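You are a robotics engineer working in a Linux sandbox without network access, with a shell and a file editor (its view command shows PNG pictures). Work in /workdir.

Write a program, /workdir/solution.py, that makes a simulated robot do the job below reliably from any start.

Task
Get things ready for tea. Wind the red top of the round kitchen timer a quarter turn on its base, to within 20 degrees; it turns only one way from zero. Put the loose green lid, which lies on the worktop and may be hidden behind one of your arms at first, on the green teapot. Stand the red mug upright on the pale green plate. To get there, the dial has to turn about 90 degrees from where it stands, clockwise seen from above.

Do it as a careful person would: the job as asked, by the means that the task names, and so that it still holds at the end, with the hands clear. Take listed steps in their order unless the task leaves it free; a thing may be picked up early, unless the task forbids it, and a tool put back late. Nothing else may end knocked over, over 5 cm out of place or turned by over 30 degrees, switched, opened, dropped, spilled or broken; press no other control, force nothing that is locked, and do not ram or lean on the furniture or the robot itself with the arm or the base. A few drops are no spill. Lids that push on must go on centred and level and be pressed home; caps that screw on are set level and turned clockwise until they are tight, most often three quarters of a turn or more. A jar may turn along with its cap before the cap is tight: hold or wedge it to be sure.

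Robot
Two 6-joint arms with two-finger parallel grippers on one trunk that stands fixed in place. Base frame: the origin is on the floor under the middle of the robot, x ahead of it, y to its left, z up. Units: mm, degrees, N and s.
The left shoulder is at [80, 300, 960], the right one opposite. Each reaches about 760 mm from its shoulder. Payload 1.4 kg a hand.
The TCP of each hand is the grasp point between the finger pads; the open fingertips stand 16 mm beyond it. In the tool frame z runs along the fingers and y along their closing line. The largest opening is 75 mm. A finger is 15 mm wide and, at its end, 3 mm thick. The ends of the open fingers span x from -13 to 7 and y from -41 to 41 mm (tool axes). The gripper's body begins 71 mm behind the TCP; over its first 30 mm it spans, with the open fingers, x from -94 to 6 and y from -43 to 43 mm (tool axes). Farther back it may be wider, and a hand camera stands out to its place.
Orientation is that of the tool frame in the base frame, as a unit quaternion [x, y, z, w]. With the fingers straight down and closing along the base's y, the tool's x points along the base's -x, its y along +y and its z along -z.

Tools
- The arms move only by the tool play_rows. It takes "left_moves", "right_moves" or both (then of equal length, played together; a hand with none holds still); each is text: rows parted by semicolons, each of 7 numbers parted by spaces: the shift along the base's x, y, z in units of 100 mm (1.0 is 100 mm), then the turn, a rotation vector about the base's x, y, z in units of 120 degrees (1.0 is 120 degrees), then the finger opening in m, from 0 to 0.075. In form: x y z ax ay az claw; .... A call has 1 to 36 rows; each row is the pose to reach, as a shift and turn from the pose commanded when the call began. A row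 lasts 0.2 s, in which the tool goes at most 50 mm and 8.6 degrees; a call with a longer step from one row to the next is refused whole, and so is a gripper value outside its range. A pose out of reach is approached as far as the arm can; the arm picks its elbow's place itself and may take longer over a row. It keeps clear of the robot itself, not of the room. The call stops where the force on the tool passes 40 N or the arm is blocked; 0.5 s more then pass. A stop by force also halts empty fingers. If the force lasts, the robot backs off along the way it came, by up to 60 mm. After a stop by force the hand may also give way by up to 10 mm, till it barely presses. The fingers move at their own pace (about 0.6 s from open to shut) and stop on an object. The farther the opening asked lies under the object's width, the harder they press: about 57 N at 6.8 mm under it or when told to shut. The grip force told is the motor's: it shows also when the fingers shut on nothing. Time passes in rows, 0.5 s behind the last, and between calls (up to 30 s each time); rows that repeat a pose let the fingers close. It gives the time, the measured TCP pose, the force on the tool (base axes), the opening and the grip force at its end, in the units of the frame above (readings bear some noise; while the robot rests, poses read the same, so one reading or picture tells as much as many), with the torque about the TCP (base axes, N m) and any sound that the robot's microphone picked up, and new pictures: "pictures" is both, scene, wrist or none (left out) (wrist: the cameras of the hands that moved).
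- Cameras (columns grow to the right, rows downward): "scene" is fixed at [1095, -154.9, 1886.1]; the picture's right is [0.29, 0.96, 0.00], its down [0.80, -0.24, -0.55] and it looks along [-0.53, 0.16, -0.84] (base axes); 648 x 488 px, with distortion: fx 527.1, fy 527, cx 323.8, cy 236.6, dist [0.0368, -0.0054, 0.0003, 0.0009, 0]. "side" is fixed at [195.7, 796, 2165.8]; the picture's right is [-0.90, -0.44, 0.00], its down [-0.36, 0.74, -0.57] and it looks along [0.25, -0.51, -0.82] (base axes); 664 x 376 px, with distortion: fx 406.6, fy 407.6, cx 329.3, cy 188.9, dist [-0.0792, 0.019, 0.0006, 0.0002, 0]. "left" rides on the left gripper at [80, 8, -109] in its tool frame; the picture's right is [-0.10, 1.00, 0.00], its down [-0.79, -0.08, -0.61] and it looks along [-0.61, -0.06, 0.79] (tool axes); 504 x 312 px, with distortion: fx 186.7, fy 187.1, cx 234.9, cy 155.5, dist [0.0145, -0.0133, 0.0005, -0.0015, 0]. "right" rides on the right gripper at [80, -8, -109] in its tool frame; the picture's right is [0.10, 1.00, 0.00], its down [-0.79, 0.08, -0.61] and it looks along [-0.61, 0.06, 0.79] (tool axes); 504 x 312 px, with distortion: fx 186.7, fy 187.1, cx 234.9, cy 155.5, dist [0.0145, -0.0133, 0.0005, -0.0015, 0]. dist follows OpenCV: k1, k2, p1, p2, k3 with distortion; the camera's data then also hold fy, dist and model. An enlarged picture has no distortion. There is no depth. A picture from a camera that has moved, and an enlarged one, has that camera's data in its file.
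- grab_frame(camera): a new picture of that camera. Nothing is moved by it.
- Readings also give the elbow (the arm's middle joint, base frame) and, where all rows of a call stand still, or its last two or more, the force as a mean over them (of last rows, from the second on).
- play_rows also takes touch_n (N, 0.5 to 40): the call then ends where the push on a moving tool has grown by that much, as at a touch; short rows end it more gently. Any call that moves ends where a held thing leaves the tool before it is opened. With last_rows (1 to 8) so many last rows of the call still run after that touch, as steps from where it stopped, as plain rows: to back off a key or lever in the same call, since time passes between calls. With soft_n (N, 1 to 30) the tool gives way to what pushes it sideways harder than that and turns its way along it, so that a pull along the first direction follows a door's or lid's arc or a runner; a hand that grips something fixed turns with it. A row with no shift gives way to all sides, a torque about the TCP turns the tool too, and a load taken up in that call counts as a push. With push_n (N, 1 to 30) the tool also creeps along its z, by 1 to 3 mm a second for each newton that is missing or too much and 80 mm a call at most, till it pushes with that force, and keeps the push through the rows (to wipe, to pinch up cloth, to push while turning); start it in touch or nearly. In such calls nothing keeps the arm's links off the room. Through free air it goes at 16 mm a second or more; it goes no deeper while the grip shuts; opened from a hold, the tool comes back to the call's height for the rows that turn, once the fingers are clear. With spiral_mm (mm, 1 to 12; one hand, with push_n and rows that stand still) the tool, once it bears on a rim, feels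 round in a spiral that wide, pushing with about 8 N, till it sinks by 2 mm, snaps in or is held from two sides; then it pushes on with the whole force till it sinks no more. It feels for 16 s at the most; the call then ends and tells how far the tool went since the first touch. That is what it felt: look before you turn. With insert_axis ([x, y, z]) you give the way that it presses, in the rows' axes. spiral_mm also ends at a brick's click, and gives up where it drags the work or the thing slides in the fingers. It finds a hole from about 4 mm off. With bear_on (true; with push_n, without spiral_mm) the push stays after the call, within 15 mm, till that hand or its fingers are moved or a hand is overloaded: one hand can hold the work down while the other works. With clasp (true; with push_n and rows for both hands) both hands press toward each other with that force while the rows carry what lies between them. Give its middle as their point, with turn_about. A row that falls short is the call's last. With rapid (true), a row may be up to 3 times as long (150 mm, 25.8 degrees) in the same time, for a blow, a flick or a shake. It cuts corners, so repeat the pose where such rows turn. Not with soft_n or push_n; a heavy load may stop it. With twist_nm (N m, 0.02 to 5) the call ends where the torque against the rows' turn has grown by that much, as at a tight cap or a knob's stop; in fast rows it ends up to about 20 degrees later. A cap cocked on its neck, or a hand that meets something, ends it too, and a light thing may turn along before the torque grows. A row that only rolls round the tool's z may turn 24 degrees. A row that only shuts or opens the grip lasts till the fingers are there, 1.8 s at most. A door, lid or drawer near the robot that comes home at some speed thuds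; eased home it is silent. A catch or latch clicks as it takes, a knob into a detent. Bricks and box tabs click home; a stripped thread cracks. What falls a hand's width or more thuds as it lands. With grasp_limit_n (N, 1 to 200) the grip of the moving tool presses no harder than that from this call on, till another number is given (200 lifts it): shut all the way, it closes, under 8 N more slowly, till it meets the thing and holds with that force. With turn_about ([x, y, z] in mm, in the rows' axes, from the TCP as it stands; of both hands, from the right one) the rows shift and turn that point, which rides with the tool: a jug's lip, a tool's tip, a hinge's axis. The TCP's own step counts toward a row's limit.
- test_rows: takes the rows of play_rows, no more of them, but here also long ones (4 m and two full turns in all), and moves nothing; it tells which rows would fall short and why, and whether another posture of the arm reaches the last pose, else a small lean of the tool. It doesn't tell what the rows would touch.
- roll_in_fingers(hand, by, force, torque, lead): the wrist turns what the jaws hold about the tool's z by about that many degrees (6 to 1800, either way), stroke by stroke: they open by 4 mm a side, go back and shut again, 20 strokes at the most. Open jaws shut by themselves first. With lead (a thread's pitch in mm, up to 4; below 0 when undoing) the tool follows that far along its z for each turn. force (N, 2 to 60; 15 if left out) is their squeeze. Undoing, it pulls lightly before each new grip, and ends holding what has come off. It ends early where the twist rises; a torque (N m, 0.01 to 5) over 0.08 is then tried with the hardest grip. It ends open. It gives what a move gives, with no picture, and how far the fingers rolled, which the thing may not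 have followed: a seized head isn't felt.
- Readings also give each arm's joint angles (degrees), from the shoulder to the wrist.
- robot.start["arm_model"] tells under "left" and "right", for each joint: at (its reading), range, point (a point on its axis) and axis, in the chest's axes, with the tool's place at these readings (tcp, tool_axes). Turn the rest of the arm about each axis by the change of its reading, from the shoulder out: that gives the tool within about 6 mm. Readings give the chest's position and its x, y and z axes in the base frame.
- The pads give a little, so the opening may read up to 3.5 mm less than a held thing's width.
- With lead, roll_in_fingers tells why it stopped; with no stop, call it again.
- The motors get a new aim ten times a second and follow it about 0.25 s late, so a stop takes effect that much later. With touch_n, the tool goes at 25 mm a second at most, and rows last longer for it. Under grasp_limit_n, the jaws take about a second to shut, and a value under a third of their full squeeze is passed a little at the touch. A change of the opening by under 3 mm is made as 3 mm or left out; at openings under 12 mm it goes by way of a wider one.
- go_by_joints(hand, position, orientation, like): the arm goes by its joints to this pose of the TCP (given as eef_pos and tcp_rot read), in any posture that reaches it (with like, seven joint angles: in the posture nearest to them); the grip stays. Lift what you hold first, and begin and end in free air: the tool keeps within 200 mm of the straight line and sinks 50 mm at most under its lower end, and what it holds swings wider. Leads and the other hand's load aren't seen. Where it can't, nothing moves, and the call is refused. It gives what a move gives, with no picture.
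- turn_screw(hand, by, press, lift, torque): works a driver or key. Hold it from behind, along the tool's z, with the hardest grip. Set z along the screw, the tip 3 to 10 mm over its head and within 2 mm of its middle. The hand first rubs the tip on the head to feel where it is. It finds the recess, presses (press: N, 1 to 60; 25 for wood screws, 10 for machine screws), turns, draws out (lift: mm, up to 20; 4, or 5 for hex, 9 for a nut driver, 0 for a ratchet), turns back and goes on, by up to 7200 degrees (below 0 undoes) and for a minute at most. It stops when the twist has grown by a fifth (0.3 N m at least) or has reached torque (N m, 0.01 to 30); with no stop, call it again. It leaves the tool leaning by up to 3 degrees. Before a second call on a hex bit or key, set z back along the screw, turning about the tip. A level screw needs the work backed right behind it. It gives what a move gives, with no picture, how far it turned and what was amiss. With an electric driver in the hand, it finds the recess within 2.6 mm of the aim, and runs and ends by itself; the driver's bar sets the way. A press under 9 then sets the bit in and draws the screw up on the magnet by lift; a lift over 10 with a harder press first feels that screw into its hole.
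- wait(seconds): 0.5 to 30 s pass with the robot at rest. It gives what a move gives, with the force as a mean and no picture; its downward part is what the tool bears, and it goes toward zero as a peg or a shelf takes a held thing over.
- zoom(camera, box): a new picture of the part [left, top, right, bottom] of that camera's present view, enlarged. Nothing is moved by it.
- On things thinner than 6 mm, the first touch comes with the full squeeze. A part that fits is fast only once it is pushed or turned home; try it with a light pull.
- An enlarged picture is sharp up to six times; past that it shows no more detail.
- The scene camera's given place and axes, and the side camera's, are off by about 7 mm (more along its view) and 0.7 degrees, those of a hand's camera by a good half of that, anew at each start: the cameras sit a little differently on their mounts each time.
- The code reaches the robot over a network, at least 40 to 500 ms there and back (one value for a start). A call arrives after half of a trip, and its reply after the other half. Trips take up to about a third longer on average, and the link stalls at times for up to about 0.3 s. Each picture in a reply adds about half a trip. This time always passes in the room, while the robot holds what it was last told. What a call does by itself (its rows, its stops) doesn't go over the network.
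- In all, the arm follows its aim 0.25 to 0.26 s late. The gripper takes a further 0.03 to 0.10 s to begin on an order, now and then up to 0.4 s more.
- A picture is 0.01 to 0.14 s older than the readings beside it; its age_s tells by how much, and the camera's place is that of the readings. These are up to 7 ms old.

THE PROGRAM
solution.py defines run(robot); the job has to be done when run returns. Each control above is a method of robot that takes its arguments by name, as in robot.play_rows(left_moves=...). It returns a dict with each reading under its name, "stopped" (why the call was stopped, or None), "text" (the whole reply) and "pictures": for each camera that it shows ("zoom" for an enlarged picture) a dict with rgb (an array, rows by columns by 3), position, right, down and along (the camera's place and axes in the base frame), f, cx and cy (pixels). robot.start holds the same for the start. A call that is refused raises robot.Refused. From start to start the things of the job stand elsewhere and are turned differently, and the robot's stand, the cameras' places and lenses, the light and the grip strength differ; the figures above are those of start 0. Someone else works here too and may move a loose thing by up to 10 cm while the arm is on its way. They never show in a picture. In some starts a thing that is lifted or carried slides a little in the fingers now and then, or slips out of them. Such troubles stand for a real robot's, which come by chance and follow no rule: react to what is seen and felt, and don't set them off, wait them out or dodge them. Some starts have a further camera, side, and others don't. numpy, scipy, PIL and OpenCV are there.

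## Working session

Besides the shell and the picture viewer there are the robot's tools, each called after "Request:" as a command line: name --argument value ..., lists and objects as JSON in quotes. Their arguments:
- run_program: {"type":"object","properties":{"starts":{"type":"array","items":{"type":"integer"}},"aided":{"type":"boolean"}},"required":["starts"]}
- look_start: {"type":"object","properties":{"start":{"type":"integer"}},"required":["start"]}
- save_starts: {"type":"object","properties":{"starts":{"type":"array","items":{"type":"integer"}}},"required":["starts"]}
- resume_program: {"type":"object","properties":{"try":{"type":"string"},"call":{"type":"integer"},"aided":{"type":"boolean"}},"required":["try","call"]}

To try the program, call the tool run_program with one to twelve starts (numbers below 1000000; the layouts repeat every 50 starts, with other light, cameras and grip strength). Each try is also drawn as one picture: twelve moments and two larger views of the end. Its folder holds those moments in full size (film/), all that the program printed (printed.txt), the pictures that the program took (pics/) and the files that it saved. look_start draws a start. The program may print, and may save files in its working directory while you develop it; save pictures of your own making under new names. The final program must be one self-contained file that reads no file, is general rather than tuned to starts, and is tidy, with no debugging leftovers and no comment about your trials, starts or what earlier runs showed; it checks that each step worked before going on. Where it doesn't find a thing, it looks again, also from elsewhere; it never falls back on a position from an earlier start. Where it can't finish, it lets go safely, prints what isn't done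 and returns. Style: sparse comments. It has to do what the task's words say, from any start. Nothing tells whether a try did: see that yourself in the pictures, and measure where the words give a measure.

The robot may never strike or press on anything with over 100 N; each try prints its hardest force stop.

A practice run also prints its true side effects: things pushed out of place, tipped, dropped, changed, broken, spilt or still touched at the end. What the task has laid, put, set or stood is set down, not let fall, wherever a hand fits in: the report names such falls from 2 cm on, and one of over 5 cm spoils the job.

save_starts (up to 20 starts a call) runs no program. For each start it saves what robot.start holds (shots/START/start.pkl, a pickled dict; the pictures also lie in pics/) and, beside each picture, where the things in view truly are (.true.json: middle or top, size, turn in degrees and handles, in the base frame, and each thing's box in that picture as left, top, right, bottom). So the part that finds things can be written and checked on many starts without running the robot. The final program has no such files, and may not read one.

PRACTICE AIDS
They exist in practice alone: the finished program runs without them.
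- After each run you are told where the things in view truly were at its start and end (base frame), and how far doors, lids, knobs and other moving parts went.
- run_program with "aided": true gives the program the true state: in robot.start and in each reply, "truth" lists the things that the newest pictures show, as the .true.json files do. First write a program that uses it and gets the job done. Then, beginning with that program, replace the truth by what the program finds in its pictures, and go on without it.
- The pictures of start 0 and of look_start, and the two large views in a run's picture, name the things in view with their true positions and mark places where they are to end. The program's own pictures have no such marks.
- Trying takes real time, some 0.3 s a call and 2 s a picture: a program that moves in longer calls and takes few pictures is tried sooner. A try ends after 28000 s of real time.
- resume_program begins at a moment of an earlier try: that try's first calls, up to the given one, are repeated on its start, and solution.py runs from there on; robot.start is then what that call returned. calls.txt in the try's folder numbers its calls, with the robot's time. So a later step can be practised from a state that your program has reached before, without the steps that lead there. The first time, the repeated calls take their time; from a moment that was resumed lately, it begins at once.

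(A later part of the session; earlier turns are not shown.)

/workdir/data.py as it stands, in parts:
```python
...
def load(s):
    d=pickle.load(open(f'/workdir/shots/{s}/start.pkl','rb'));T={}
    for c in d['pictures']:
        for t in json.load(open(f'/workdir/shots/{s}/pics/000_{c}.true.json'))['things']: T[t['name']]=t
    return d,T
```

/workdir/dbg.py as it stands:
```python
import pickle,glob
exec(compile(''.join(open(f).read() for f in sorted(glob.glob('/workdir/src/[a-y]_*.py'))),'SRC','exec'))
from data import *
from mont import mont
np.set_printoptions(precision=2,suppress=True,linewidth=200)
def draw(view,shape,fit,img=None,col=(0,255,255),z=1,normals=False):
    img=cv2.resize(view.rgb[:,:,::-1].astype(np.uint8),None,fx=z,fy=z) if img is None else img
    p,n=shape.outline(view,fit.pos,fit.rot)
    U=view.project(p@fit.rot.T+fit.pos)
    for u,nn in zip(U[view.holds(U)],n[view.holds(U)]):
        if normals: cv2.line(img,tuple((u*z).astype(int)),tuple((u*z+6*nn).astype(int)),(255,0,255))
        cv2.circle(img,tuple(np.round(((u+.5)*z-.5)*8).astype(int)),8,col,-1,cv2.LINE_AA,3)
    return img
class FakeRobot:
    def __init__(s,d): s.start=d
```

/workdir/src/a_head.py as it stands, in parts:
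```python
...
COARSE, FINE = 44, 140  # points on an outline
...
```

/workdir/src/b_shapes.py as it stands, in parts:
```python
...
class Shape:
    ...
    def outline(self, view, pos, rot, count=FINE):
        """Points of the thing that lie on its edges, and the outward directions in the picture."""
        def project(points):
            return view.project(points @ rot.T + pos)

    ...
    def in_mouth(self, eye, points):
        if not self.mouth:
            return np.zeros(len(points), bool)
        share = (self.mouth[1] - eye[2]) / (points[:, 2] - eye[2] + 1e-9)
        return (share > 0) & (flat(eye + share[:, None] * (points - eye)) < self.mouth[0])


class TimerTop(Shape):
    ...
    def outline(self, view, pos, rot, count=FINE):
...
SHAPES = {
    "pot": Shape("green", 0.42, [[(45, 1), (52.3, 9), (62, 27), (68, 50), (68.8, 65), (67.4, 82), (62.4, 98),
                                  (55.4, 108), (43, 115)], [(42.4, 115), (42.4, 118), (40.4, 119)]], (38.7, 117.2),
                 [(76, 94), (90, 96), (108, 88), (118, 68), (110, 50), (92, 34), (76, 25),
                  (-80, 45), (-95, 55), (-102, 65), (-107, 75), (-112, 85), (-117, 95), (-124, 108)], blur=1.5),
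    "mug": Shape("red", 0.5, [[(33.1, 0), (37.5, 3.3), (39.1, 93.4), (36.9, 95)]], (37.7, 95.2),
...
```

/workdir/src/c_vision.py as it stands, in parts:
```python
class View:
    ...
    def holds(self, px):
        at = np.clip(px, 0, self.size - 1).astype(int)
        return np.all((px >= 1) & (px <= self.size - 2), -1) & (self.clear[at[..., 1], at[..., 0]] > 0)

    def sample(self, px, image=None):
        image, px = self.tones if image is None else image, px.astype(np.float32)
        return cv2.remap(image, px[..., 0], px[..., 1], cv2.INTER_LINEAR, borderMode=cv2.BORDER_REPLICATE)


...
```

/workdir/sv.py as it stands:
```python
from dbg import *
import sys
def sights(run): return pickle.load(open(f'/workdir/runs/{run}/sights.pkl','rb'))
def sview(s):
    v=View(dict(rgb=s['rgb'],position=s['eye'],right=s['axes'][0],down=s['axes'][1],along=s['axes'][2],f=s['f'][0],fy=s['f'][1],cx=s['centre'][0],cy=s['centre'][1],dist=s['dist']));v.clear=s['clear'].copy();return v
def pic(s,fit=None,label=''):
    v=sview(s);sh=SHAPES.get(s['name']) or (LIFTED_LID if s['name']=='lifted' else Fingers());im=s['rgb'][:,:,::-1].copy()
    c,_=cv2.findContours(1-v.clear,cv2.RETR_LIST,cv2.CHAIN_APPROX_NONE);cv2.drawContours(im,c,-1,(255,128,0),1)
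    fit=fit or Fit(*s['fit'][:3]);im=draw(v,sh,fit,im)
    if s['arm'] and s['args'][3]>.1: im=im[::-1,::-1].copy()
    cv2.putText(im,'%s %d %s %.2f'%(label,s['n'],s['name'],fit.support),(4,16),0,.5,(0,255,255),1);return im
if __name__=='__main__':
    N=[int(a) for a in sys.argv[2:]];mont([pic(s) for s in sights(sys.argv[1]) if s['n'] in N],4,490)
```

Request:
run_program --starts '[123,124,125,126,127,128,129,130,131,132,133,134]' --aided false

```text
start 123: the program ran to its end; ended at 198 s after 111 calls; force stops 0; side effects: none; picture: runs/039_start123/film.png
truly, at the start (base frame, mm): dial middle [611.0, 69.0, 948.0], turned to 0.0 degrees (shut 0.0, open 355.0); teapot lid middle [681.0, -329.0, 920.0], turned 87.0 degrees; teapot middle [624.0, -122.0, 959.0], turned -93.0 degrees; mug middle [635.0, 258.0, 947.0], turned -132.0 degrees; side plate middle [593.0, 479.0, 910.0], turned 0.0 degrees; kitchen timer middle [611.0, 69.0, 917.0], turned 31.0 degrees
truly, at the end (base frame, mm): dial middle [611.0, 69.0, 948.0], turned to 87.2 degrees (shut 0.0, open 355.0); teapot lid middle [625.0, -126.0, 1029.0], turned 108.0 degrees; teapot middle [624.0, -122.0, 959.0], turned -93.0 degrees; mug middle [578.0, 466.0, 954.0], turned -128.0 degrees; side plate middle [593.0, 479.0, 910.0], turned 0.0 degrees; kitchen timer middle [611.0, 69.0, 917.0], turned 29.0 degrees
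truly, parts that move: dial turns from 0 (shut) to 355 (open) degrees: 0 at the start, 0 to 100.7 on the way, 87.2 at the end; spray rocker turns from 12 (shut) to 0 (open) degrees: 0 at the start, 0 to 0 on the way, 0 at the end; spray head slides from 0 (shut) to 150 (open) mm: -0 at the start, -0 to -0 on the way, -0 at the end; pause button slides from 3 (shut) to 0 (open) mm: -0 at the start, -0 to -0 on the way, -0 at the end; tap spout turns from -29 (shut) to 75 (open) degrees: -29.3 at the start, -29.3 to -29.3 on the way, -29.3 at the end
recover the mug keeps moving

start 124: the program ran to its end; ended at 228 s after 137 calls; force stops 0; side effects: none; picture: runs/039_start124/film.png
truly, at the start (base frame, mm): dial middle [646.0, 121.0, 948.0], turned to 0.0 degrees (shut 0.0, open 355.0); teapot lid middle [645.0, -340.0, 920.0], turned -90.0 degrees; teapot middle [590.0, -144.0, 959.0], turned -95.0 degrees; mug middle [526.0, 264.0, 947.0], turned 107.0 degrees; side plate middle [557.0, 547.0, 910.0], turned -1.0 degrees; kitchen timer middle [646.0, 121.0, 917.0], turned 153.0 degrees
truly, at the end (base frame, mm): dial middle [647.0, 119.0, 948.0], turned to 83.5 degrees (shut 0.0, open 355.0); teapot lid middle [592.0, -147.0, 1029.0], turned -85.0 degrees; teapot middle [590.0, -144.0, 959.0], turned -95.0 degrees; mug middle [547.0, 560.0, 954.0], turned 132.0 degrees; side plate middle [557.0, 547.0, 910.0], turned -1.0 degrees
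truly, parts that move: dial turns from 0 (shut) to 355 (open) degrees: 0 at the start, 0 to 96.5 on the way, 83.5 at the end; spray rocker turns from 12 (shut) to 0 (open) degrees: 0 at the start, 0 to 0 on the way, 0 at the end; spray head slides from 0 (shut) to 150 (open) mm: -0 at the start, -0 to -0 on the way, -0 at the end; pause button slides from 3 (shut) to 0 (open) mm: -0 at the start, -0 to -0 on the way, -0 at the end; toaster browning dial turns from 0 (shut) to 250 (open) degrees: 100 at the start, 100 to 100 on the way, 100 at the end
recover the timer is hard to reach

start 125: the program ran to its end; ended at 184 s after 99 calls; force stops 0; side effects: none; picture: runs/039_start125/film.png
truly, at the start (base frame, mm): dial middle [524.0, 50.0, 948.0], turned to 0.0 degrees (shut 0.0, open 355.0); teapot lid middle [639.0, -373.0, 920.0], turned -179.0 degrees; teapot middle [578.0, -180.0, 959.0], turned 176.0 degrees; mug middle [625.0, 184.0, 947.0], turned -146.0 degrees; side plate middle [587.0, 415.0, 910.0], turned 166.0 degrees; kitchen timer middle [524.0, 50.0, 917.0], turned 126.0 degrees
truly, at the end (base frame, mm): dial middle [524.0, 52.0, 948.0], turned to 89.7 degrees (shut 0.0, open 355.0); teapot lid middle [574.0, -179.0, 1029.0], turned -160.0 degrees; teapot middle [578.0, -180.0, 959.0], turned 176.0 degrees; mug middle [577.0, 407.0, 954.0], turned -132.0 degrees; side plate middle [587.0, 415.0, 910.0], turned 166.0 degrees; kitchen timer middle [524.0, 52.0, 917.0], turned 125.0 degrees
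truly, parts that move: dial turns from 0 (shut) to 355 (open) degrees: 0 at the start, 0 to 101.3 on the way, 89.7 at the end; spray rocker turns from 12 (shut) to 0 (open) degrees: 0 at the start, 0 to 0 on the way, 0 at the end; spray head slides from 0 (shut) to 150 (open) mm: -0 at the start, -0 to -0 on the way, -0 at the end; pause button slides from 3 (shut) to 0 (open) mm: -0 at the start, -0 to -0 on the way, -0 at the end; strainer knob slides from 0 (shut) to 4 (open) mm: 0 at the start, 0 to 0 on the way, 0 at the end; toaster browning dial turns from 0 (shut) to 250 (open) degrees: 100 at the start, 100 to 100 on the way, 100 at the end

start 126: the program ran to its end; ended at 269 s after 191 calls; force stops 0; side effects: none; picture: runs/039_start126/film.png
truly, at the start (base frame, mm): dial middle [607.0, 50.0, 948.0], turned to 0.0 degrees (shut 0.0, open 355.0); teapot lid middle [628.0, -385.0, 920.0], turned -13.0 degrees; teapot middle [596.0, -179.0, 959.0], turned -142.0 degrees; mug middle [558.0, 192.0, 947.0], turned -86.0 degrees; side plate middle [608.0, 430.0, 910.0], turned 137.0 degrees; kitchen timer middle [607.0, 50.0, 917.0], turned 93.0 degrees
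truly, at the end (base frame, mm): dial middle [606.0, 56.0, 948.0], turned to 82.1 degrees (shut 0.0, open 355.0); teapot lid middle [594.0, -180.0, 1029.0], turned 7.0 degrees; teapot middle [596.0, -179.0, 959.0], turned -142.0 degrees; mug middle [522.0, 137.0, 947.0], turned -89.0 degrees; side plate middle [608.0, 430.0, 910.0], turned 137.0 degrees; kitchen timer middle [606.0, 56.0, 917.0], turned 92.0 degrees
truly, parts that move: dial turns from 0 (shut) to 355 (open) degrees: 0 at the start, 0 to 100.1 on the way, 82.1 at the end; spray rocker turns from 12 (shut) to 0 (open) degrees: 0 at the start, 0 to 0 on the way, 0 at the end; spray head slides from 0 (shut) to 150 (open) mm: -0 at the start, -0 to -0 on the way, -0 at the end; strainer knob slides from 0 (shut) to 4 (open) mm: 0 at the start, 0 to 0 on the way, 0 at the end; pause button slides from 3 (shut) to 0 (open) mm: -0 at the start, -0 to -0 on the way, -0 at the end
recover the mug keeps moving
recover the plate isn't where it was
recover the plate isn't where it was
recover the plate isn't where it was
recover the mug keeps moving
recover the plate isn't where it was
recover the plate isn't where it was
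recover the plate isn't where it was
Not done: the mug is not on the plate: the plate isn't where it was

start 127: the program ran to its end; ended at 243 s after 123 calls; force stops 0; side effects: none; picture: runs/039_start127/film.png
truly, at the start (base frame, mm): dial middle [560.0, 136.0, 948.0], turned to 0.0 degrees (shut 0.0, open 355.0); teapot lid middle [714.0, -403.0, 920.0], turned -101.0 degrees; teapot middle [642.0, -161.0, 959.0], turned -107.0 degrees; mug middle [666.0, 135.0, 947.0], turned 98.0 degrees; side plate middle [647.0, 449.0, 910.0], turned -25.0 degrees; kitchen timer middle [560.0, 136.0, 917.0], turned -20.0 degrees
truly, at the end (base frame, mm): dial middle [560.0, 135.0, 948.0], turned to 81.9 degrees (shut 0.0, open 355.0); teapot lid middle [642.0, -164.0, 1029.0], turned -79.0 degrees; teapot middle [642.0, -161.0, 959.0], turned -107.0 degrees; mug middle [631.0, 456.0, 954.0], turned 156.0 degrees; side plate middle [647.0, 449.0, 910.0], turned -25.0 degrees; kitchen timer middle [560.0, 135.0, 917.0], turned -22.0 degrees
truly, parts that move: dial turns from 0 (shut) to 355 (open) degrees: 0 at the start, 0 to 98.2 on the way, 81.9 at the end; spray rocker turns from 12 (shut) to 0 (open) degrees: 0 at the start, 0 to 0 on the way, 0 at the end; spray head slides from 0 (shut) to 150 (open) mm: -0 at the start, -0 to -0 on the way, -0 at the end; pause button slides from 3 (shut) to 0 (open) mm: -0 at the start, -0 to -0 on the way, -0 at the end; toaster browning dial turns from 0 (shut) to 250 (open) degrees: 100 at the start, 100 to 100 on the way, 100 at the end

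start 128: the program ran to its end; ended at 273 s after 157 calls; force stops 0; side effects: none; picture: runs/039_start128/film.png
truly, at the start (base frame, mm): dial middle [494.0, 130.0, 948.0], turned to 0.0 degrees (shut 0.0, open 355.0); teapot lid middle [655.0, -372.0, 920.0], turned 107.0 degrees; teapot middle [589.0, -160.0, 959.0], turned 50.0 degrees; mug middle [620.0, 104.0, 947.0], turned 10.0 degrees; side plate middle [624.0, 450.0, 910.0], turned -174.0 degrees; kitchen timer middle [494.0, 130.0, 917.0], turned 52.0 degrees
truly, at the end (base frame, mm): dial middle [494.0, 132.0, 948.0], turned to 78.0 degrees (shut 0.0, open 355.0); teapot lid middle [601.0, -69.0, 1029.0], turned 126.0 degrees; teapot middle [597.0, -73.0, 959.0], turned 49.0 degrees; mug middle [635.0, 458.0, 954.0], turned 31.0 degrees; side plate middle [624.0, 450.0, 910.0], turned -174.0 degrees; kitchen timer middle [494.0, 132.0, 917.0], turned 51.0 degrees
truly, parts that move: dial turns from 0 (shut) to 355 (open) degrees: 0 at the start, 0 to 99.4 on the way, 78 at the end; spray rocker turns from 12 (shut) to 0 (open) degrees: 0 at the start, 0 to 0 on the way, 0 at the end; spray head slides from 0 (shut) to 150 (open) mm: -0 at the start, -0 to -0 on the way, -0 at the end; pause button slides from 3 (shut) to 0 (open) mm: -0 at the start, -0 to -0 on the way, -0 at the end; toaster browning dial turns from 0 (shut) to 250 (open) degrees: 100 at the start, 100 to 100 on the way, 100 at the end
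recover things keep moving
recover the right arm stopped: stopped in row 8 (right hand): the held thing l
recover the left arm stopped: stopped in row 4 (left hand): the held thing lef

start 129: the program ran to its end; ended at 203 s after 136 calls; force stops 0; side effects: none; picture: runs/039_start129/film.png
truly, at the start (base frame, mm): dial middle [654.0, 56.0, 948.0], turned to 0.0 degrees (shut 0.0, open 355.0); teapot lid middle [639.0, -385.0, 920.0], turned 134.0 degrees; teapot middle [574.0, -164.0, 959.0], turned 49.0 degrees; mug middle [567.0, 237.0, 947.0], turned 176.0 degrees; side plate middle [606.0, 434.0, 910.0], turned 51.0 degrees; kitchen timer middle [654.0, 56.0, 917.0], turned 35.0 degrees; sponge middle [825.0, -195.0, 914.0]
truly, at the end (base frame, mm): dial middle [653.0, 59.0, 948.0], turned to 84.9 degrees (shut 0.0, open 355.0); teapot lid middle [579.0, -161.0, 1029.0], turned 149.0 degrees; teapot middle [574.0, -164.0, 959.0], turned 49.0 degrees; mug middle [588.0, 424.0, 954.0], turned -146.0 degrees; side plate middle [606.0, 434.0, 910.0], turned 51.0 degrees
truly, parts that move: dial turns from 0 (shut) to 355 (open) degrees: 0 at the start, 0 to 97.7 on the way, 84.9 at the end; spray rocker turns from 12 (shut) to 0 (open) degrees: 0 at the start, 0 to 0 on the way, 0 at the end; spray head slides from 0 (shut) to 150 (open) mm: -0 at the start, -0 to -0 on the way, -0 at the end; pause button slides from 3 (shut) to 0 (open) mm: -0 at the start, -0 to -0 on the way, -0 at the end; toaster browning dial turns from 0 (shut) to 250 (open) degrees: 100 at the start, 100 to 100 on the way, 100 at the end

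start 130: the program ran to its end; ended at 212 s after 126 calls; force stops 0; side effects: none; picture: runs/039_start130/film.png
truly, at the start (base frame, mm): dial middle [494.0, 108.0, 948.0], turned to 0.0 degrees (shut 0.0, open 355.0); teapot lid middle [633.0, -368.0, 920.0], turned -57.0 degrees; teapot middle [587.0, -158.0, 959.0], turned 82.0 degrees; mug middle [554.0, 219.0, 947.0], turned -18.0 degrees; side plate middle [589.0, 487.0, 910.0], turned -11.0 degrees; kitchen timer middle [494.0, 108.0, 917.0], turned -101.0 degrees; sponge middle [825.0, -180.0, 914.0]
truly, at the end (base frame, mm): dial middle [491.0, 109.0, 948.0], turned to 86.5 degrees (shut 0.0, open 355.0); teapot lid middle [635.0, -119.0, 1029.0], turned -31.0 degrees; teapot middle [633.0, -124.0, 959.0], turned 82.0 degrees; mug middle [601.0, 497.0, 954.0], turned 25.0 degrees; side plate middle [589.0, 487.0, 910.0], turned -11.0 degrees; kitchen timer middle [491.0, 109.0, 917.0], turned -102.0 degrees
truly, parts that move: dial turns from 0 (shut) to 355 (open) degrees: 0 at the start, 0 to 100.9 on the way, 86.5 at the end; spray rocker turns from 12 (shut) to 0 (open) degrees: 0 at the start, 0 to 0 on the way, 0 at the end; spray head slides from 0 (shut) to 150 (open) mm: -0 at the start, -0 to -0 on the way, -0 at the end; toaster browning dial turns from 0 (shut) to 250 (open) degrees: 100 at the start, 100 to 100 on the way, 100 at the end; top drawer slides from 0 (shut) to 475 (open) mm: 0 at the start, 0 to 0 on the way, 0 at the end
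recover things keep moving

start 131: the program ran to its end; ended at 222 s after 112 calls; force stops 0; side effects: none; picture: runs/039_start131/film.png
truly, at the start (base frame, mm): dial middle [564.0, 141.0, 948.0], turned to 0.0 degrees (shut 0.0, open 355.0); teapot lid middle [710.0, -356.0, 920.0], turned 1.0 degrees; teapot middle [639.0, -113.0, 959.0], turned 147.0 degrees; mug middle [673.0, 204.0, 947.0], turned 95.0 degrees; side plate middle [634.0, 525.0, 910.0], turned 144.0 degrees; kitchen timer middle [564.0, 141.0, 917.0], turned -1.0 degrees
truly, at the end (base frame, mm): dial middle [564.0, 141.0, 948.0], turned to 82.2 degrees (shut 0.0, open 355.0); teapot lid middle [637.0, -112.0, 1029.0], turned 29.0 degrees; teapot middle [639.0, -113.0, 959.0], turned 147.0 degrees; mug middle [621.0, 537.0, 954.0], turned 124.0 degrees; side plate middle [634.0, 525.0, 910.0], turned 144.0 degrees; kitchen timer middle [564.0, 141.0, 917.0], turned -3.0 degrees
truly, parts that move: dial turns from 0 (shut) to 355 (open) degrees: 0 at the start, 0 to 98.9 on the way, 82.2 at the end; spray rocker turns from 12 (shut) to 0 (open) degrees: 0 at the start, 0 to 0 on the way, 0 at the end; spray head slides from 0 (shut) to 150 (open) mm: -0 at the start, -0 to -0 on the way, -0 at the end; toaster browning dial turns from 0 (shut) to 250 (open) degrees: 100 at the start, 100 to 100 on the way, 100 at the end

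start 132: the program ran to its end; ended at 257 s after 135 calls; force stops 0; side effects: none; picture: runs/039_start132/film.png
truly, at the start (base frame, mm): dial middle [643.0, 46.0, 948.0], turned to 0.0 degrees (shut 0.0, open 355.0); teapot lid middle [664.0, -398.0, 920.0], turned -179.0 degrees; teapot middle [584.0, -171.0, 959.0], turned 126.0 degrees; mug middle [512.0, 199.0, 947.0], turned -179.0 degrees; side plate middle [615.0, 410.0, 910.0], turned -76.0 degrees; kitchen timer middle [643.0, 46.0, 917.0], turned 23.0 degrees
truly, at the end (base frame, mm): dial middle [642.0, 48.0, 948.0], turned to 84.1 degrees (shut 0.0, open 355.0); teapot lid middle [583.0, -169.0, 1029.0], turned -155.0 degrees; teapot middle [584.0, -171.0, 959.0], turned 127.0 degrees; mug middle [603.0, 400.0, 954.0], turned -134.0 degrees; side plate middle [615.0, 410.0, 910.0], turned -76.0 degrees
truly, parts that move: dial turns from 0 (shut) to 355 (open) degrees: 0 at the start, 0 to 99.7 on the way, 84.1 at the end; spray rocker turns from 12 (shut) to 0 (open) degrees: 0 at the start, 0 to 0 on the way, 0 at the end; spray head slides from 0 (shut) to 150 (open) mm: -0 at the start, -0 to -0 on the way, -0 at the end; toaster browning dial turns from 0 (shut) to 250 (open) degrees: 100 at the start, 100 to 100 on the way, 100 at the end
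recover the mug keeps moving

start 133: the program ran to its end; ended at 210 s after 124 calls; force stops 0; side effects: none; picture: runs/039_start133/film.png
truly, at the start (base frame, mm): dial middle [538.0, 25.0, 948.0], turned to 0.0 degrees (shut 0.0, open 355.0); teapot lid middle [631.0, -439.0, 920.0], turned -150.0 degrees; teapot middle [559.0, -209.0, 959.0], turned -97.0 degrees; mug middle [656.0, 166.0, 947.0], turned 162.0 degrees; side plate middle [538.0, 400.0, 910.0], turned 4.0 degrees; kitchen timer middle [538.0, 25.0, 917.0], turned 155.0 degrees
truly, at the end (base frame, mm): dial middle [538.0, 26.0, 948.0], turned to 84.1 degrees (shut 0.0, open 355.0); teapot lid middle [561.0, -212.0, 1029.0], turned -127.0 degrees; teapot middle [559.0, -209.0, 959.0], turned -97.0 degrees; mug middle [530.0, 395.0, 954.0], turned -176.0 degrees; side plate middle [538.0, 400.0, 910.0], turned 4.0 degrees; kitchen timer middle [538.0, 26.0, 917.0], turned 154.0 degrees
truly, parts that move: dial turns from 0 (shut) to 355 (open) degrees: 0 at the start, 0 to 99 on the way, 84.1 at the end; spray rocker turns from 12 (shut) to 0 (open) degrees: 0 at the start, 0 to 0 on the way, 0 at the end; spray head slides from 0 (shut) to 150 (open) mm: -0 at the start, -0 to -0 on the way, -0 at the end; pause button slides from 3 (shut) to 0 (open) mm: -0 at the start, -0 to -0 on the way, -0 at the end; tap spout turns from -29 (shut) to 75 (open) degrees: -29.3 at the start, -29.3 to -29.3 on the way, -29.3 at the end
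recover a pose is out of reach

start 134: the program ran to its end; ended at 183 s after 124 calls; force stops 0; side effects: none; picture: runs/039_start134/film.png
truly, at the start (base frame, mm): dial middle [514.0, 92.0, 948.0], turned to 0.0 degrees (shut 0.0, open 355.0); teapot lid middle [645.0, -390.0, 920.0], turned -90.0 degrees; teapot middle [618.0, -177.0, 959.0], turned 139.0 degrees; mug middle [645.0, 186.0, 947.0], turned 85.0 degrees; side plate middle [609.0, 406.0, 910.0], turned 70.0 degrees; kitchen timer middle [514.0, 92.0, 917.0], turned 65.0 degrees
truly, at the end (base frame, mm): dial middle [514.0, 92.0, 948.0], turned to 86.4 degrees (shut 0.0, open 355.0); teapot lid middle [572.0, -223.0, 1029.0], turned -73.0 degrees; teapot middle [575.0, -225.0, 959.0], turned 136.0 degrees; mug middle [598.0, 419.0, 954.0], turned 123.0 degrees; side plate middle [609.0, 406.0, 910.0], turned 70.0 degrees; kitchen timer middle [514.0, 92.0, 917.0], turned 64.0 degrees
truly, parts that move: dial turns from 0 (shut) to 355 (open) degrees: 0 at the start, 0 to 99 on the way, 86.4 at the end; spray rocker turns from 12 (shut) to 0 (open) degrees: 0 at the start, 0 to 0 on the way, 0 at the end; spray head slides from 0 (shut) to 150 (open) mm: -0 at the start, -0 to -0 on the way, -0 at the end; pause button slides from 3 (shut) to 0 (open) mm: -0 at the start, -0 to -0 on the way, -0 at the end; tap spout turns from -29 (shut) to 75 (open) degrees: -29.3 at the start, -29.3 to -29.3 on the way, -29.3 at the end; toaster browning dial turns from 0 (shut) to 250 (open) degrees: 100 at the start, 100 to 100 on the way, 100 at the end
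recover things keep moving
```

```bash
cd /workdir && grep -vE 'learn' runs/039_start126/trace.txt | cut -c1-160 | grep -E 'plate|RECOVER|hold' | head -30; N=$(grep -E 'see plate wrist' runs/039_start126/trace.txt | awk '{print $1}' | head -4 | tr '\n' ' '); python sv.py 039_start126 $N
```

```text
 10   7.3   see plate far off [ 3.   1.5 -3.9] tilt [ 0. -0.] sup 0.99 score 0.88 
 10   7.3 confirm scene plate [613.3 426.7 900. ] (array([nan, nan, nan]), np.float64(0.0), np.float64(0.0)) | true [nan nan nan] yaw None tilt None
 76 115.2   hold [25.8  0.9 30.3] tilt 1.4 to seat [  34.5 -204.   -81.3] | true [nan nan nan] None
 79 120.9   hold [26.1  1.  29.9] tilt 0.5 to seat [ 0.1  0.2 30.4] | true [nan nan nan] None
 82 125.7   hold [26.2  1.  30. ] tilt 0.4 to seat [ 0.4 -0.2 23.1] | true [nan nan nan] None
100 153.9 RECOVER Outdated the mug keeps moving
110 169.3   hold [ 50.8 -33.8  66.5] tilt 1.1 to seat [ -85.  -284.4   18.4] | true [nan nan nan] None
113 177.4   hold [ 51.4 -33.4  67.3] tilt 1.3 to seat [-3.6  1.7 17.6] | true [nan nan nan] None
114 177.4   see plate wrist off [ 5.  -1.9 -1. ] tilt [0.8 0.6] sup 0.93 score 0.00 
115 177.4   see plate wrist off [ 4.6 -2.  -1.2] tilt [0.8 0.4] sup 0.91 score 0.00 WIDE
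115 177.4 RECOVER Trouble the plate isn't where it was
117 177.4   see plate far off [ 3.3  1.1 -3.3] tilt [ 0. -0.] sup 0.85 score 0.64 
117 177.4 confirm scene plate [613.3 426.7 900. ] (array([nan, nan, nan]), np.float64(0.0), np.float64(0.0)) | true [nan nan nan] yaw None tilt None
120 183.1   hold [ 50.2 -33.8  67.4] tilt 1.3 to seat [-2.7  2.9 29.9] | true [nan nan nan] None
121 183.1   see plate wrist off [ 5.7 -3.9 -2.1] tilt [0.8 0.6] sup 0.94 score 0.10 
122 183.1   see plate wrist off [ 4.9 -3.9 -2.3] tilt [ 0.4 -0.1] sup 0.83 score 0.00 WIDE
122 183.1 RECOVER Trouble the plate isn't where it was
124 183.1   see plate far off [ 3.2  1.2 -3.4] tilt [ 0. -0.] sup 0.87 score 0.64 
124 183.1 confirm scene plate [613.3 426.7 900. ] (array([nan, nan, nan]), np.float64(0.0), np.float64(0.0)) | true [nan nan nan] yaw None tilt None
127 187.8   hold [ 50.6 -34.   67.3] tilt 1.3 to seat [-4.   2.1 30.7] | true [nan nan nan] None
128 187.8   see plate wrist off [ 5.6 -3.5 -2. ] tilt [0.8 0.6] sup 0.91 score 0.01 
129 187.8   see plate wrist off [ 4.7 -3.6 -2.4] tilt [0.5 0.1] sup 0.87 score 0.00 WIDE
129 187.8 RECOVER Trouble the plate isn't where it was
131 187.8   see plate far off [ 3.2  1.1 -3.4] tilt [ 0. -0.] sup 0.88 score 0.66 
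131 187.8 confirm scene plate [613.3 426.7 900. ] (array([nan, nan, nan]), np.float64(0.0), np.float64(0.0)) | true [nan nan nan] yaw None tilt None
134 192.5   hold [ 51.  -34.2  67.8] tilt 1.2 to seat [-3.   3.8 31.8] | true [nan nan nan] None
135 192.5   see plate wrist off [ 5.4 -2.9 -2. ] tilt [0.7 0.5] sup 0.91 score 0.00 
136 192.5   see plate wrist off [ 4.5 -3.2 -2.2] tilt [0.7 0.3] sup 0.88 score 0.04 WIDE
139 200.0   see plate far off [ 3.   1.4 -3.9] tilt [ 0. -0.] sup 0.98 score 0.88 
139 200.0 confirm scene plate [613.3 426.7 900. ] (array([nan, nan, nan]), np.float64(0.0), np.float64(0.0)) | true [nan nan nan] yaw None tilt None
```

View /workdir/m0.png

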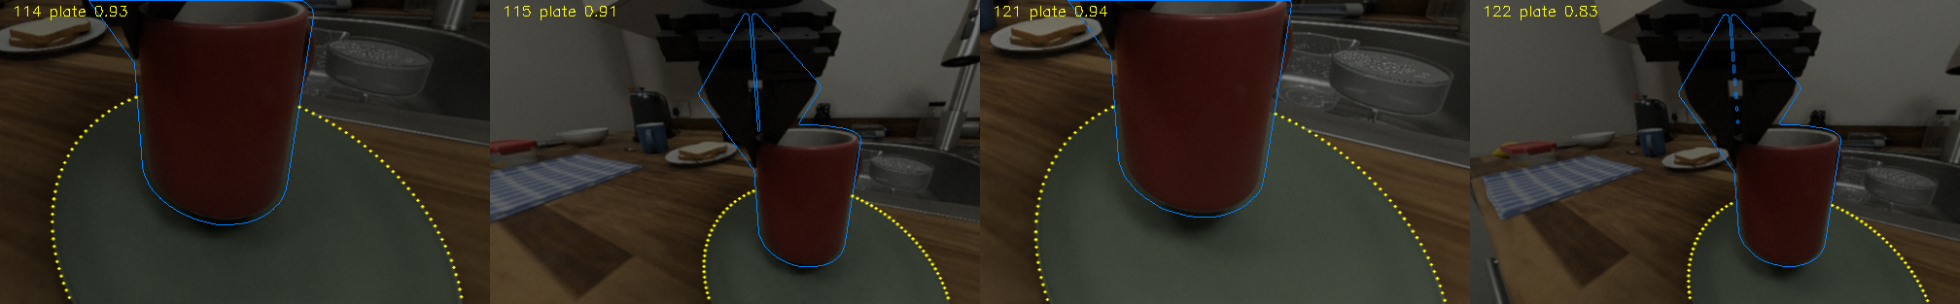

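```bash
cd /workdir && head -8 runs/039_start126/trace.txt | cut -c1-120; ls shots | wc -l; cat > t64.py <<'EOF'
from sv import *
import glob,os
rows=[]
for d in sorted(glob.glob('/workdir/runs/0[23]*_*')):
    run=os.path.basename(d)
    if int(run[:3])<26: continue
    try: S=sights(run)
    except Exception: continue
    first={}
    for c in ('scene','left','right'):
        f=glob.glob(d+f'/pics/000_{c}.png')
        if f: im=cv2.imread(f[0])[...,::-1].astype(float);first[c]=(np.percentile(im.mean(2),[10,50,90,98]),im.reshape(-1,3).mean(0))
    side=iter(('left','right'))
    for s in S:
        if s['name']=='fingers':
            im=s['rgb'].astype(float);rows.append((run,next(side,'x'),'fingers',s['fit'][2],s['fit'][3],np.percentile(im.mean(2),[10,50,90,98]),np.median(im[im.mean(2)>np.percentile(im.mean(2),70)],0),first));continue
        if s['name'] not in SHAPES or s['fit'][2]<.55 or s['args'][2][0]>60: continue
        if s['name']=='lid' and s['args'][0][2]>950: continue
        cam='scene' if s['args'][3]<.1 else s['arm'] and s['arm'][0]
        v=sview(s);sh=SHAPES[s['name']];pos,rot=s['fit'][:2];p,n=sh.outline(v,pos,rot,COARSE);out=n@v.axes[:2]@rot
        q=p-.2*sh.radius*out;q=q[~sh.in_mouth(rot.T@(v.eye-pos),q)];u=v.project(q@rot.T+pos);u=u[v.holds(u)]
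        if len(u)>5: rows.append((run,cam,s['name'],s['fit'][2],s['fit'][3],np.median(v.sample(u[None])[0],0),np.median(v.sample(u[None],v.rgb)[0],0),first))
pickle.dump(rows,open('t64.pkl','wb'))
EOF
time python t64.py; python - <<'EOF'
import pickle,numpy as np,collections
np.set_printoptions(precision=2,suppress=True,linewidth=200)
R=pickle.load(open('/workdir/t64.pkl','rb'))
G=collections.defaultdict(list)
for r in R: G[r[2],r[1]=='scene',r[0],r[1]].append(r)
for name in ('plate','pot','lid','mug','timer'):
  for sc in (True,False):
    g=[v for k,v in G.items() if k[:2]==(name,sc)];t=np.array([np.median([r[5] for r in v],0) for v in g]);sco=np.array([np.median([r[4] for r in v]) for v in g])
    red,blue,l=t.T;x={'plate':-red-.7*blue,'pot':-red-.35*blue,'lid':-red-.35*blue}.get(name,red+.8*blue);P=[0,5,50,95,100]
    print(name,'scene' if sc else 'wrist',len(g),'x',np.percentile(x,P),'red',np.percentile(red,[0,50,100]),'light',np.percentile(l,P),'score',np.percentile(sco,[0,5,50]))
F=[r for r in R if r[2]=='fingers'];a=np.array([np.r_[r[3],r[4],r[5],r[6]] for r in F]);print('fingers',len(F));print(np.percentile(a,[0,5,50,95,100],0))
EOF
```

```text
  1   2.0   play l 7 by [-30.  -0. 113.] err [-0.6 -0.2  0.6] q [ 0.  3. 96. 66. 90. -0.] F [ 2.9 -0.1 -0.7]  
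  3   3.4   see fingers far off [-4.1  1.8  4. ] tilt [0. 0.] sup 1.00 score 0.73 
  3   3.4 mount left [ 0.9 -1.8  5.6]
  4   5.9   play r 7 by [-30.   -0.  113.9] err [-1.   0.   1.6] q [ 0.  3. 96. 65. 89. -0.] F [3.6 0.3 0.5]  
  6   7.3   see fingers far off [-0.6  1.4  5.2] tilt [-0.  0.] sup 0.99 score 0.86 
  6   7.3 mount right [ 3.9 -1.4  3.5]
  8   7.3   see pot far off [-0.1  3.  -0.5] tilt [-0.  0.] sup 0.67 score 0.70 
  8   7.3 confirm scene pot [ 601.7 -189.   900. ] (array([nan, nan, nan]), np.float64(215.0), np.float64(0.31)) | true 
40
plate scene 106 x [0.13 0.16 0.2  0.23 0.28] red [-0.16 -0.07  0.  ] light [2.34 2.41 2.5  2.57 2.6 ] score [0.55 0.84 0.97]
plate wrist 96 x [0.16 0.16 0.2  0.23 0.26] red [-0.18 -0.07  0.03] light [2.08 2.29 2.38 2.49 2.55] score [0.01 0.69 0.92]
pot scene 106 x [0.24 0.28 0.32 0.37 0.39] red [-0.3  -0.21 -0.13] light [2.01 2.1  2.22 2.33 2.37] score [0.4  0.52 0.71]
pot wrist 97 x [0.26 0.27 0.31 0.35 0.4 ] red [-0.31 -0.2  -0.14] light [2.07 2.15 2.23 2.32 2.42] score [0.52 0.58 0.7 ]
lid scene 105 x [0.26 0.29 0.33 0.37 0.41] red [-0.31 -0.23 -0.15] light [1.92 2.18 2.26 2.36 2.37] score [0.18 0.7  0.98]
lid wrist 107 x [0.25 0.25 0.29 0.33 0.39] red [-0.31 -0.19 -0.13] light [1.95 1.99 2.08 2.18 2.25] score [0.73 0.8  0.88]
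mug scene 100 x [0.23 0.3  0.45 0.59 0.63] red [0.45 0.69 0.82] light [1.79 1.88 2.   2.12 2.19] score [0.58 0.7  0.82]
mug wrist 97 x [0.29 0.38 0.5  0.59 0.65] red [0.42 0.67 0.81] light [1.7  1.91 2.04 2.18 2.23] score [0.62 0.69 0.78]
timer scene 107 x [0.01 0.5  0.94 1.13 1.16] red [0.11 1.07 1.32] light [1.81 1.85 2.05 2.27 2.3 ] score [0.43 0.59 0.99]
timer wrist 135 x [0.62 0.7  0.81 1.02 1.06] red [0.68 0.92 1.19] light [1.77 1.93 2.1  2.28 2.33] score [0.58 0.66 0.98]
fingers 216
[[  0.89   0.68  10.67  72.    92.33  95.    93.    93.    88.  ]
 [  0.95   0.77  18.25  96.83 143.   149.5  148.   143.   125.  ]
 [  1.     0.94  24.85 131.   170.5  178.   178.   170.5  155.  ]
 [  1.     0.99  32.33 166.17 207.08 213.75 210.75 208.25 195.5 ]
 [  1.     1.    38.33 181.   214.33 223.   222.   217.   205.  ]]
real	0m29.547s
user	0m26.797s
sys	0m2.210s
```

```bash
cd /workdir && python - <<'EOF'
import pickle,numpy as np,collections
np.set_printoptions(precision=3,suppress=True,linewidth=200)
R=pickle.load(open('/workdir/t64.pkl','rb'))
G=collections.defaultdict(list)
for r in R: G[r[2],r[0],r[1]].append(r)
L=np.log
for name,cams in (('plate',['scene']),('pot',['scene']),('plate',['left']),('pot',['right']),('lid',['right']),('mug',['left'])):
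    Y=[];X=[];Wl=[]
    for (n,run,cam),v in G.items():
        if n!=name or cam not in cams or cam not in v[0][7]: continue
        Y.append(L(np.median([r[6] for r in v],0)));p,m=v[0][7][cam];X.append(L(np.r_[p,m]))
        if cam!='scene': f=G['fingers',run,cam][0];Wl.append(L(f[6]))
    Y,X,Wl=map(np.array,(Y,X,Wl));ch=lambda a:np.c_[a[:,0]-a[:,1],a[:,2]-a[:,1],a.mean(1)]
    y=ch(Y);print(name,cams,len(Y),'raw sd',y.std(0),'range',np.ptp(y,axis=0),'| start mean',(y-ch(X[:,4:])).std(0),np.ptp(y-ch(X[:,4:]),axis=0),'pcts',(y[:,2:]-X[:,:4]).std(0),'| wall',*(((y-ch(Wl)).std(0),np.ptp(y-ch(Wl),axis=0)) if len(Wl) else ()))
    print('    median start',np.exp(np.median(X,0)).round())
EOF
python - <<'EOF'
import cv2,numpy as np
ims=[cv2.resize(cv2.imread(f'/workdir/runs/039_start{s}/pics/000_{c}.png'),(380,240)) for c in ('left','right','scene') for s in (124,125,126,127,128)]
cv2.imwrite('/workdir/m0.png',np.vstack([np.hstack(ims[i:i+5]) for i in (0,5,10)]))
EOF
```

```text
plate ['scene'] 106 raw sd [0.032 0.036 0.112] range [0.179 0.236 0.553] | start mean [0.007 0.007 0.082] [0.041 0.029 0.497] pcts [0.172 0.099 0.115 0.097] | wall
    median start [ 50.  95. 164. 218. 112. 103.  88.]
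pot ['scene'] 106 raw sd [0.051 0.049 0.158] range [0.317 0.28  0.863] | start mean [0.038 0.033 0.135] [0.212 0.214 0.688] pcts [0.18  0.159 0.152 0.138] | wall
    median start [ 50.  95. 163. 218. 112. 103.  88.]
plate ['left'] 96 raw sd [0.038 0.037 0.154] range [0.226 0.198 1.062] | start mean [0.02  0.019 0.098] [0.113 0.119 0.491] pcts [0.11  0.104 0.099 0.087] | wall [0.011 0.013 0.078] [0.072 0.059 0.44 ]
    median start [ 35.  86. 125. 152.  94.  85.  72.]
pot ['right'] 97 raw sd [0.045 0.044 0.136] range [0.245 0.227 0.798] | start mean [0.027 0.028 0.092] [0.137 0.247 0.678] pcts [0.118 0.093 0.088 0.093] | wall [0.027 0.029 0.097] [0.139 0.217 0.814]
    median start [ 30.  84. 117. 146.  89.  82.  68.]
lid ['right'] 107 raw sd [0.05  0.049 0.152] range [0.269 0.261 0.744] | start mean [0.033 0.028 0.125] [0.159 0.134 0.715] pcts [0.134 0.125 0.126 0.127] | wall [0.033 0.029 0.112] [0.159 0.144 0.678]
    median start [ 30.  84. 118. 147.  90.  82.  68.]
mug ['left'] 97 raw sd [0.112 0.067 0.228] range [0.677 0.37  1.478] | start mean [0.107 0.05  0.152] [0.673 0.281 0.747] pcts [0.146 0.157 0.153 0.152] | wall [0.104 0.046 0.136] [0.672 0.243 0.693]
    median start [ 35.  85. 125. 153.  94.  85.  72.]
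```

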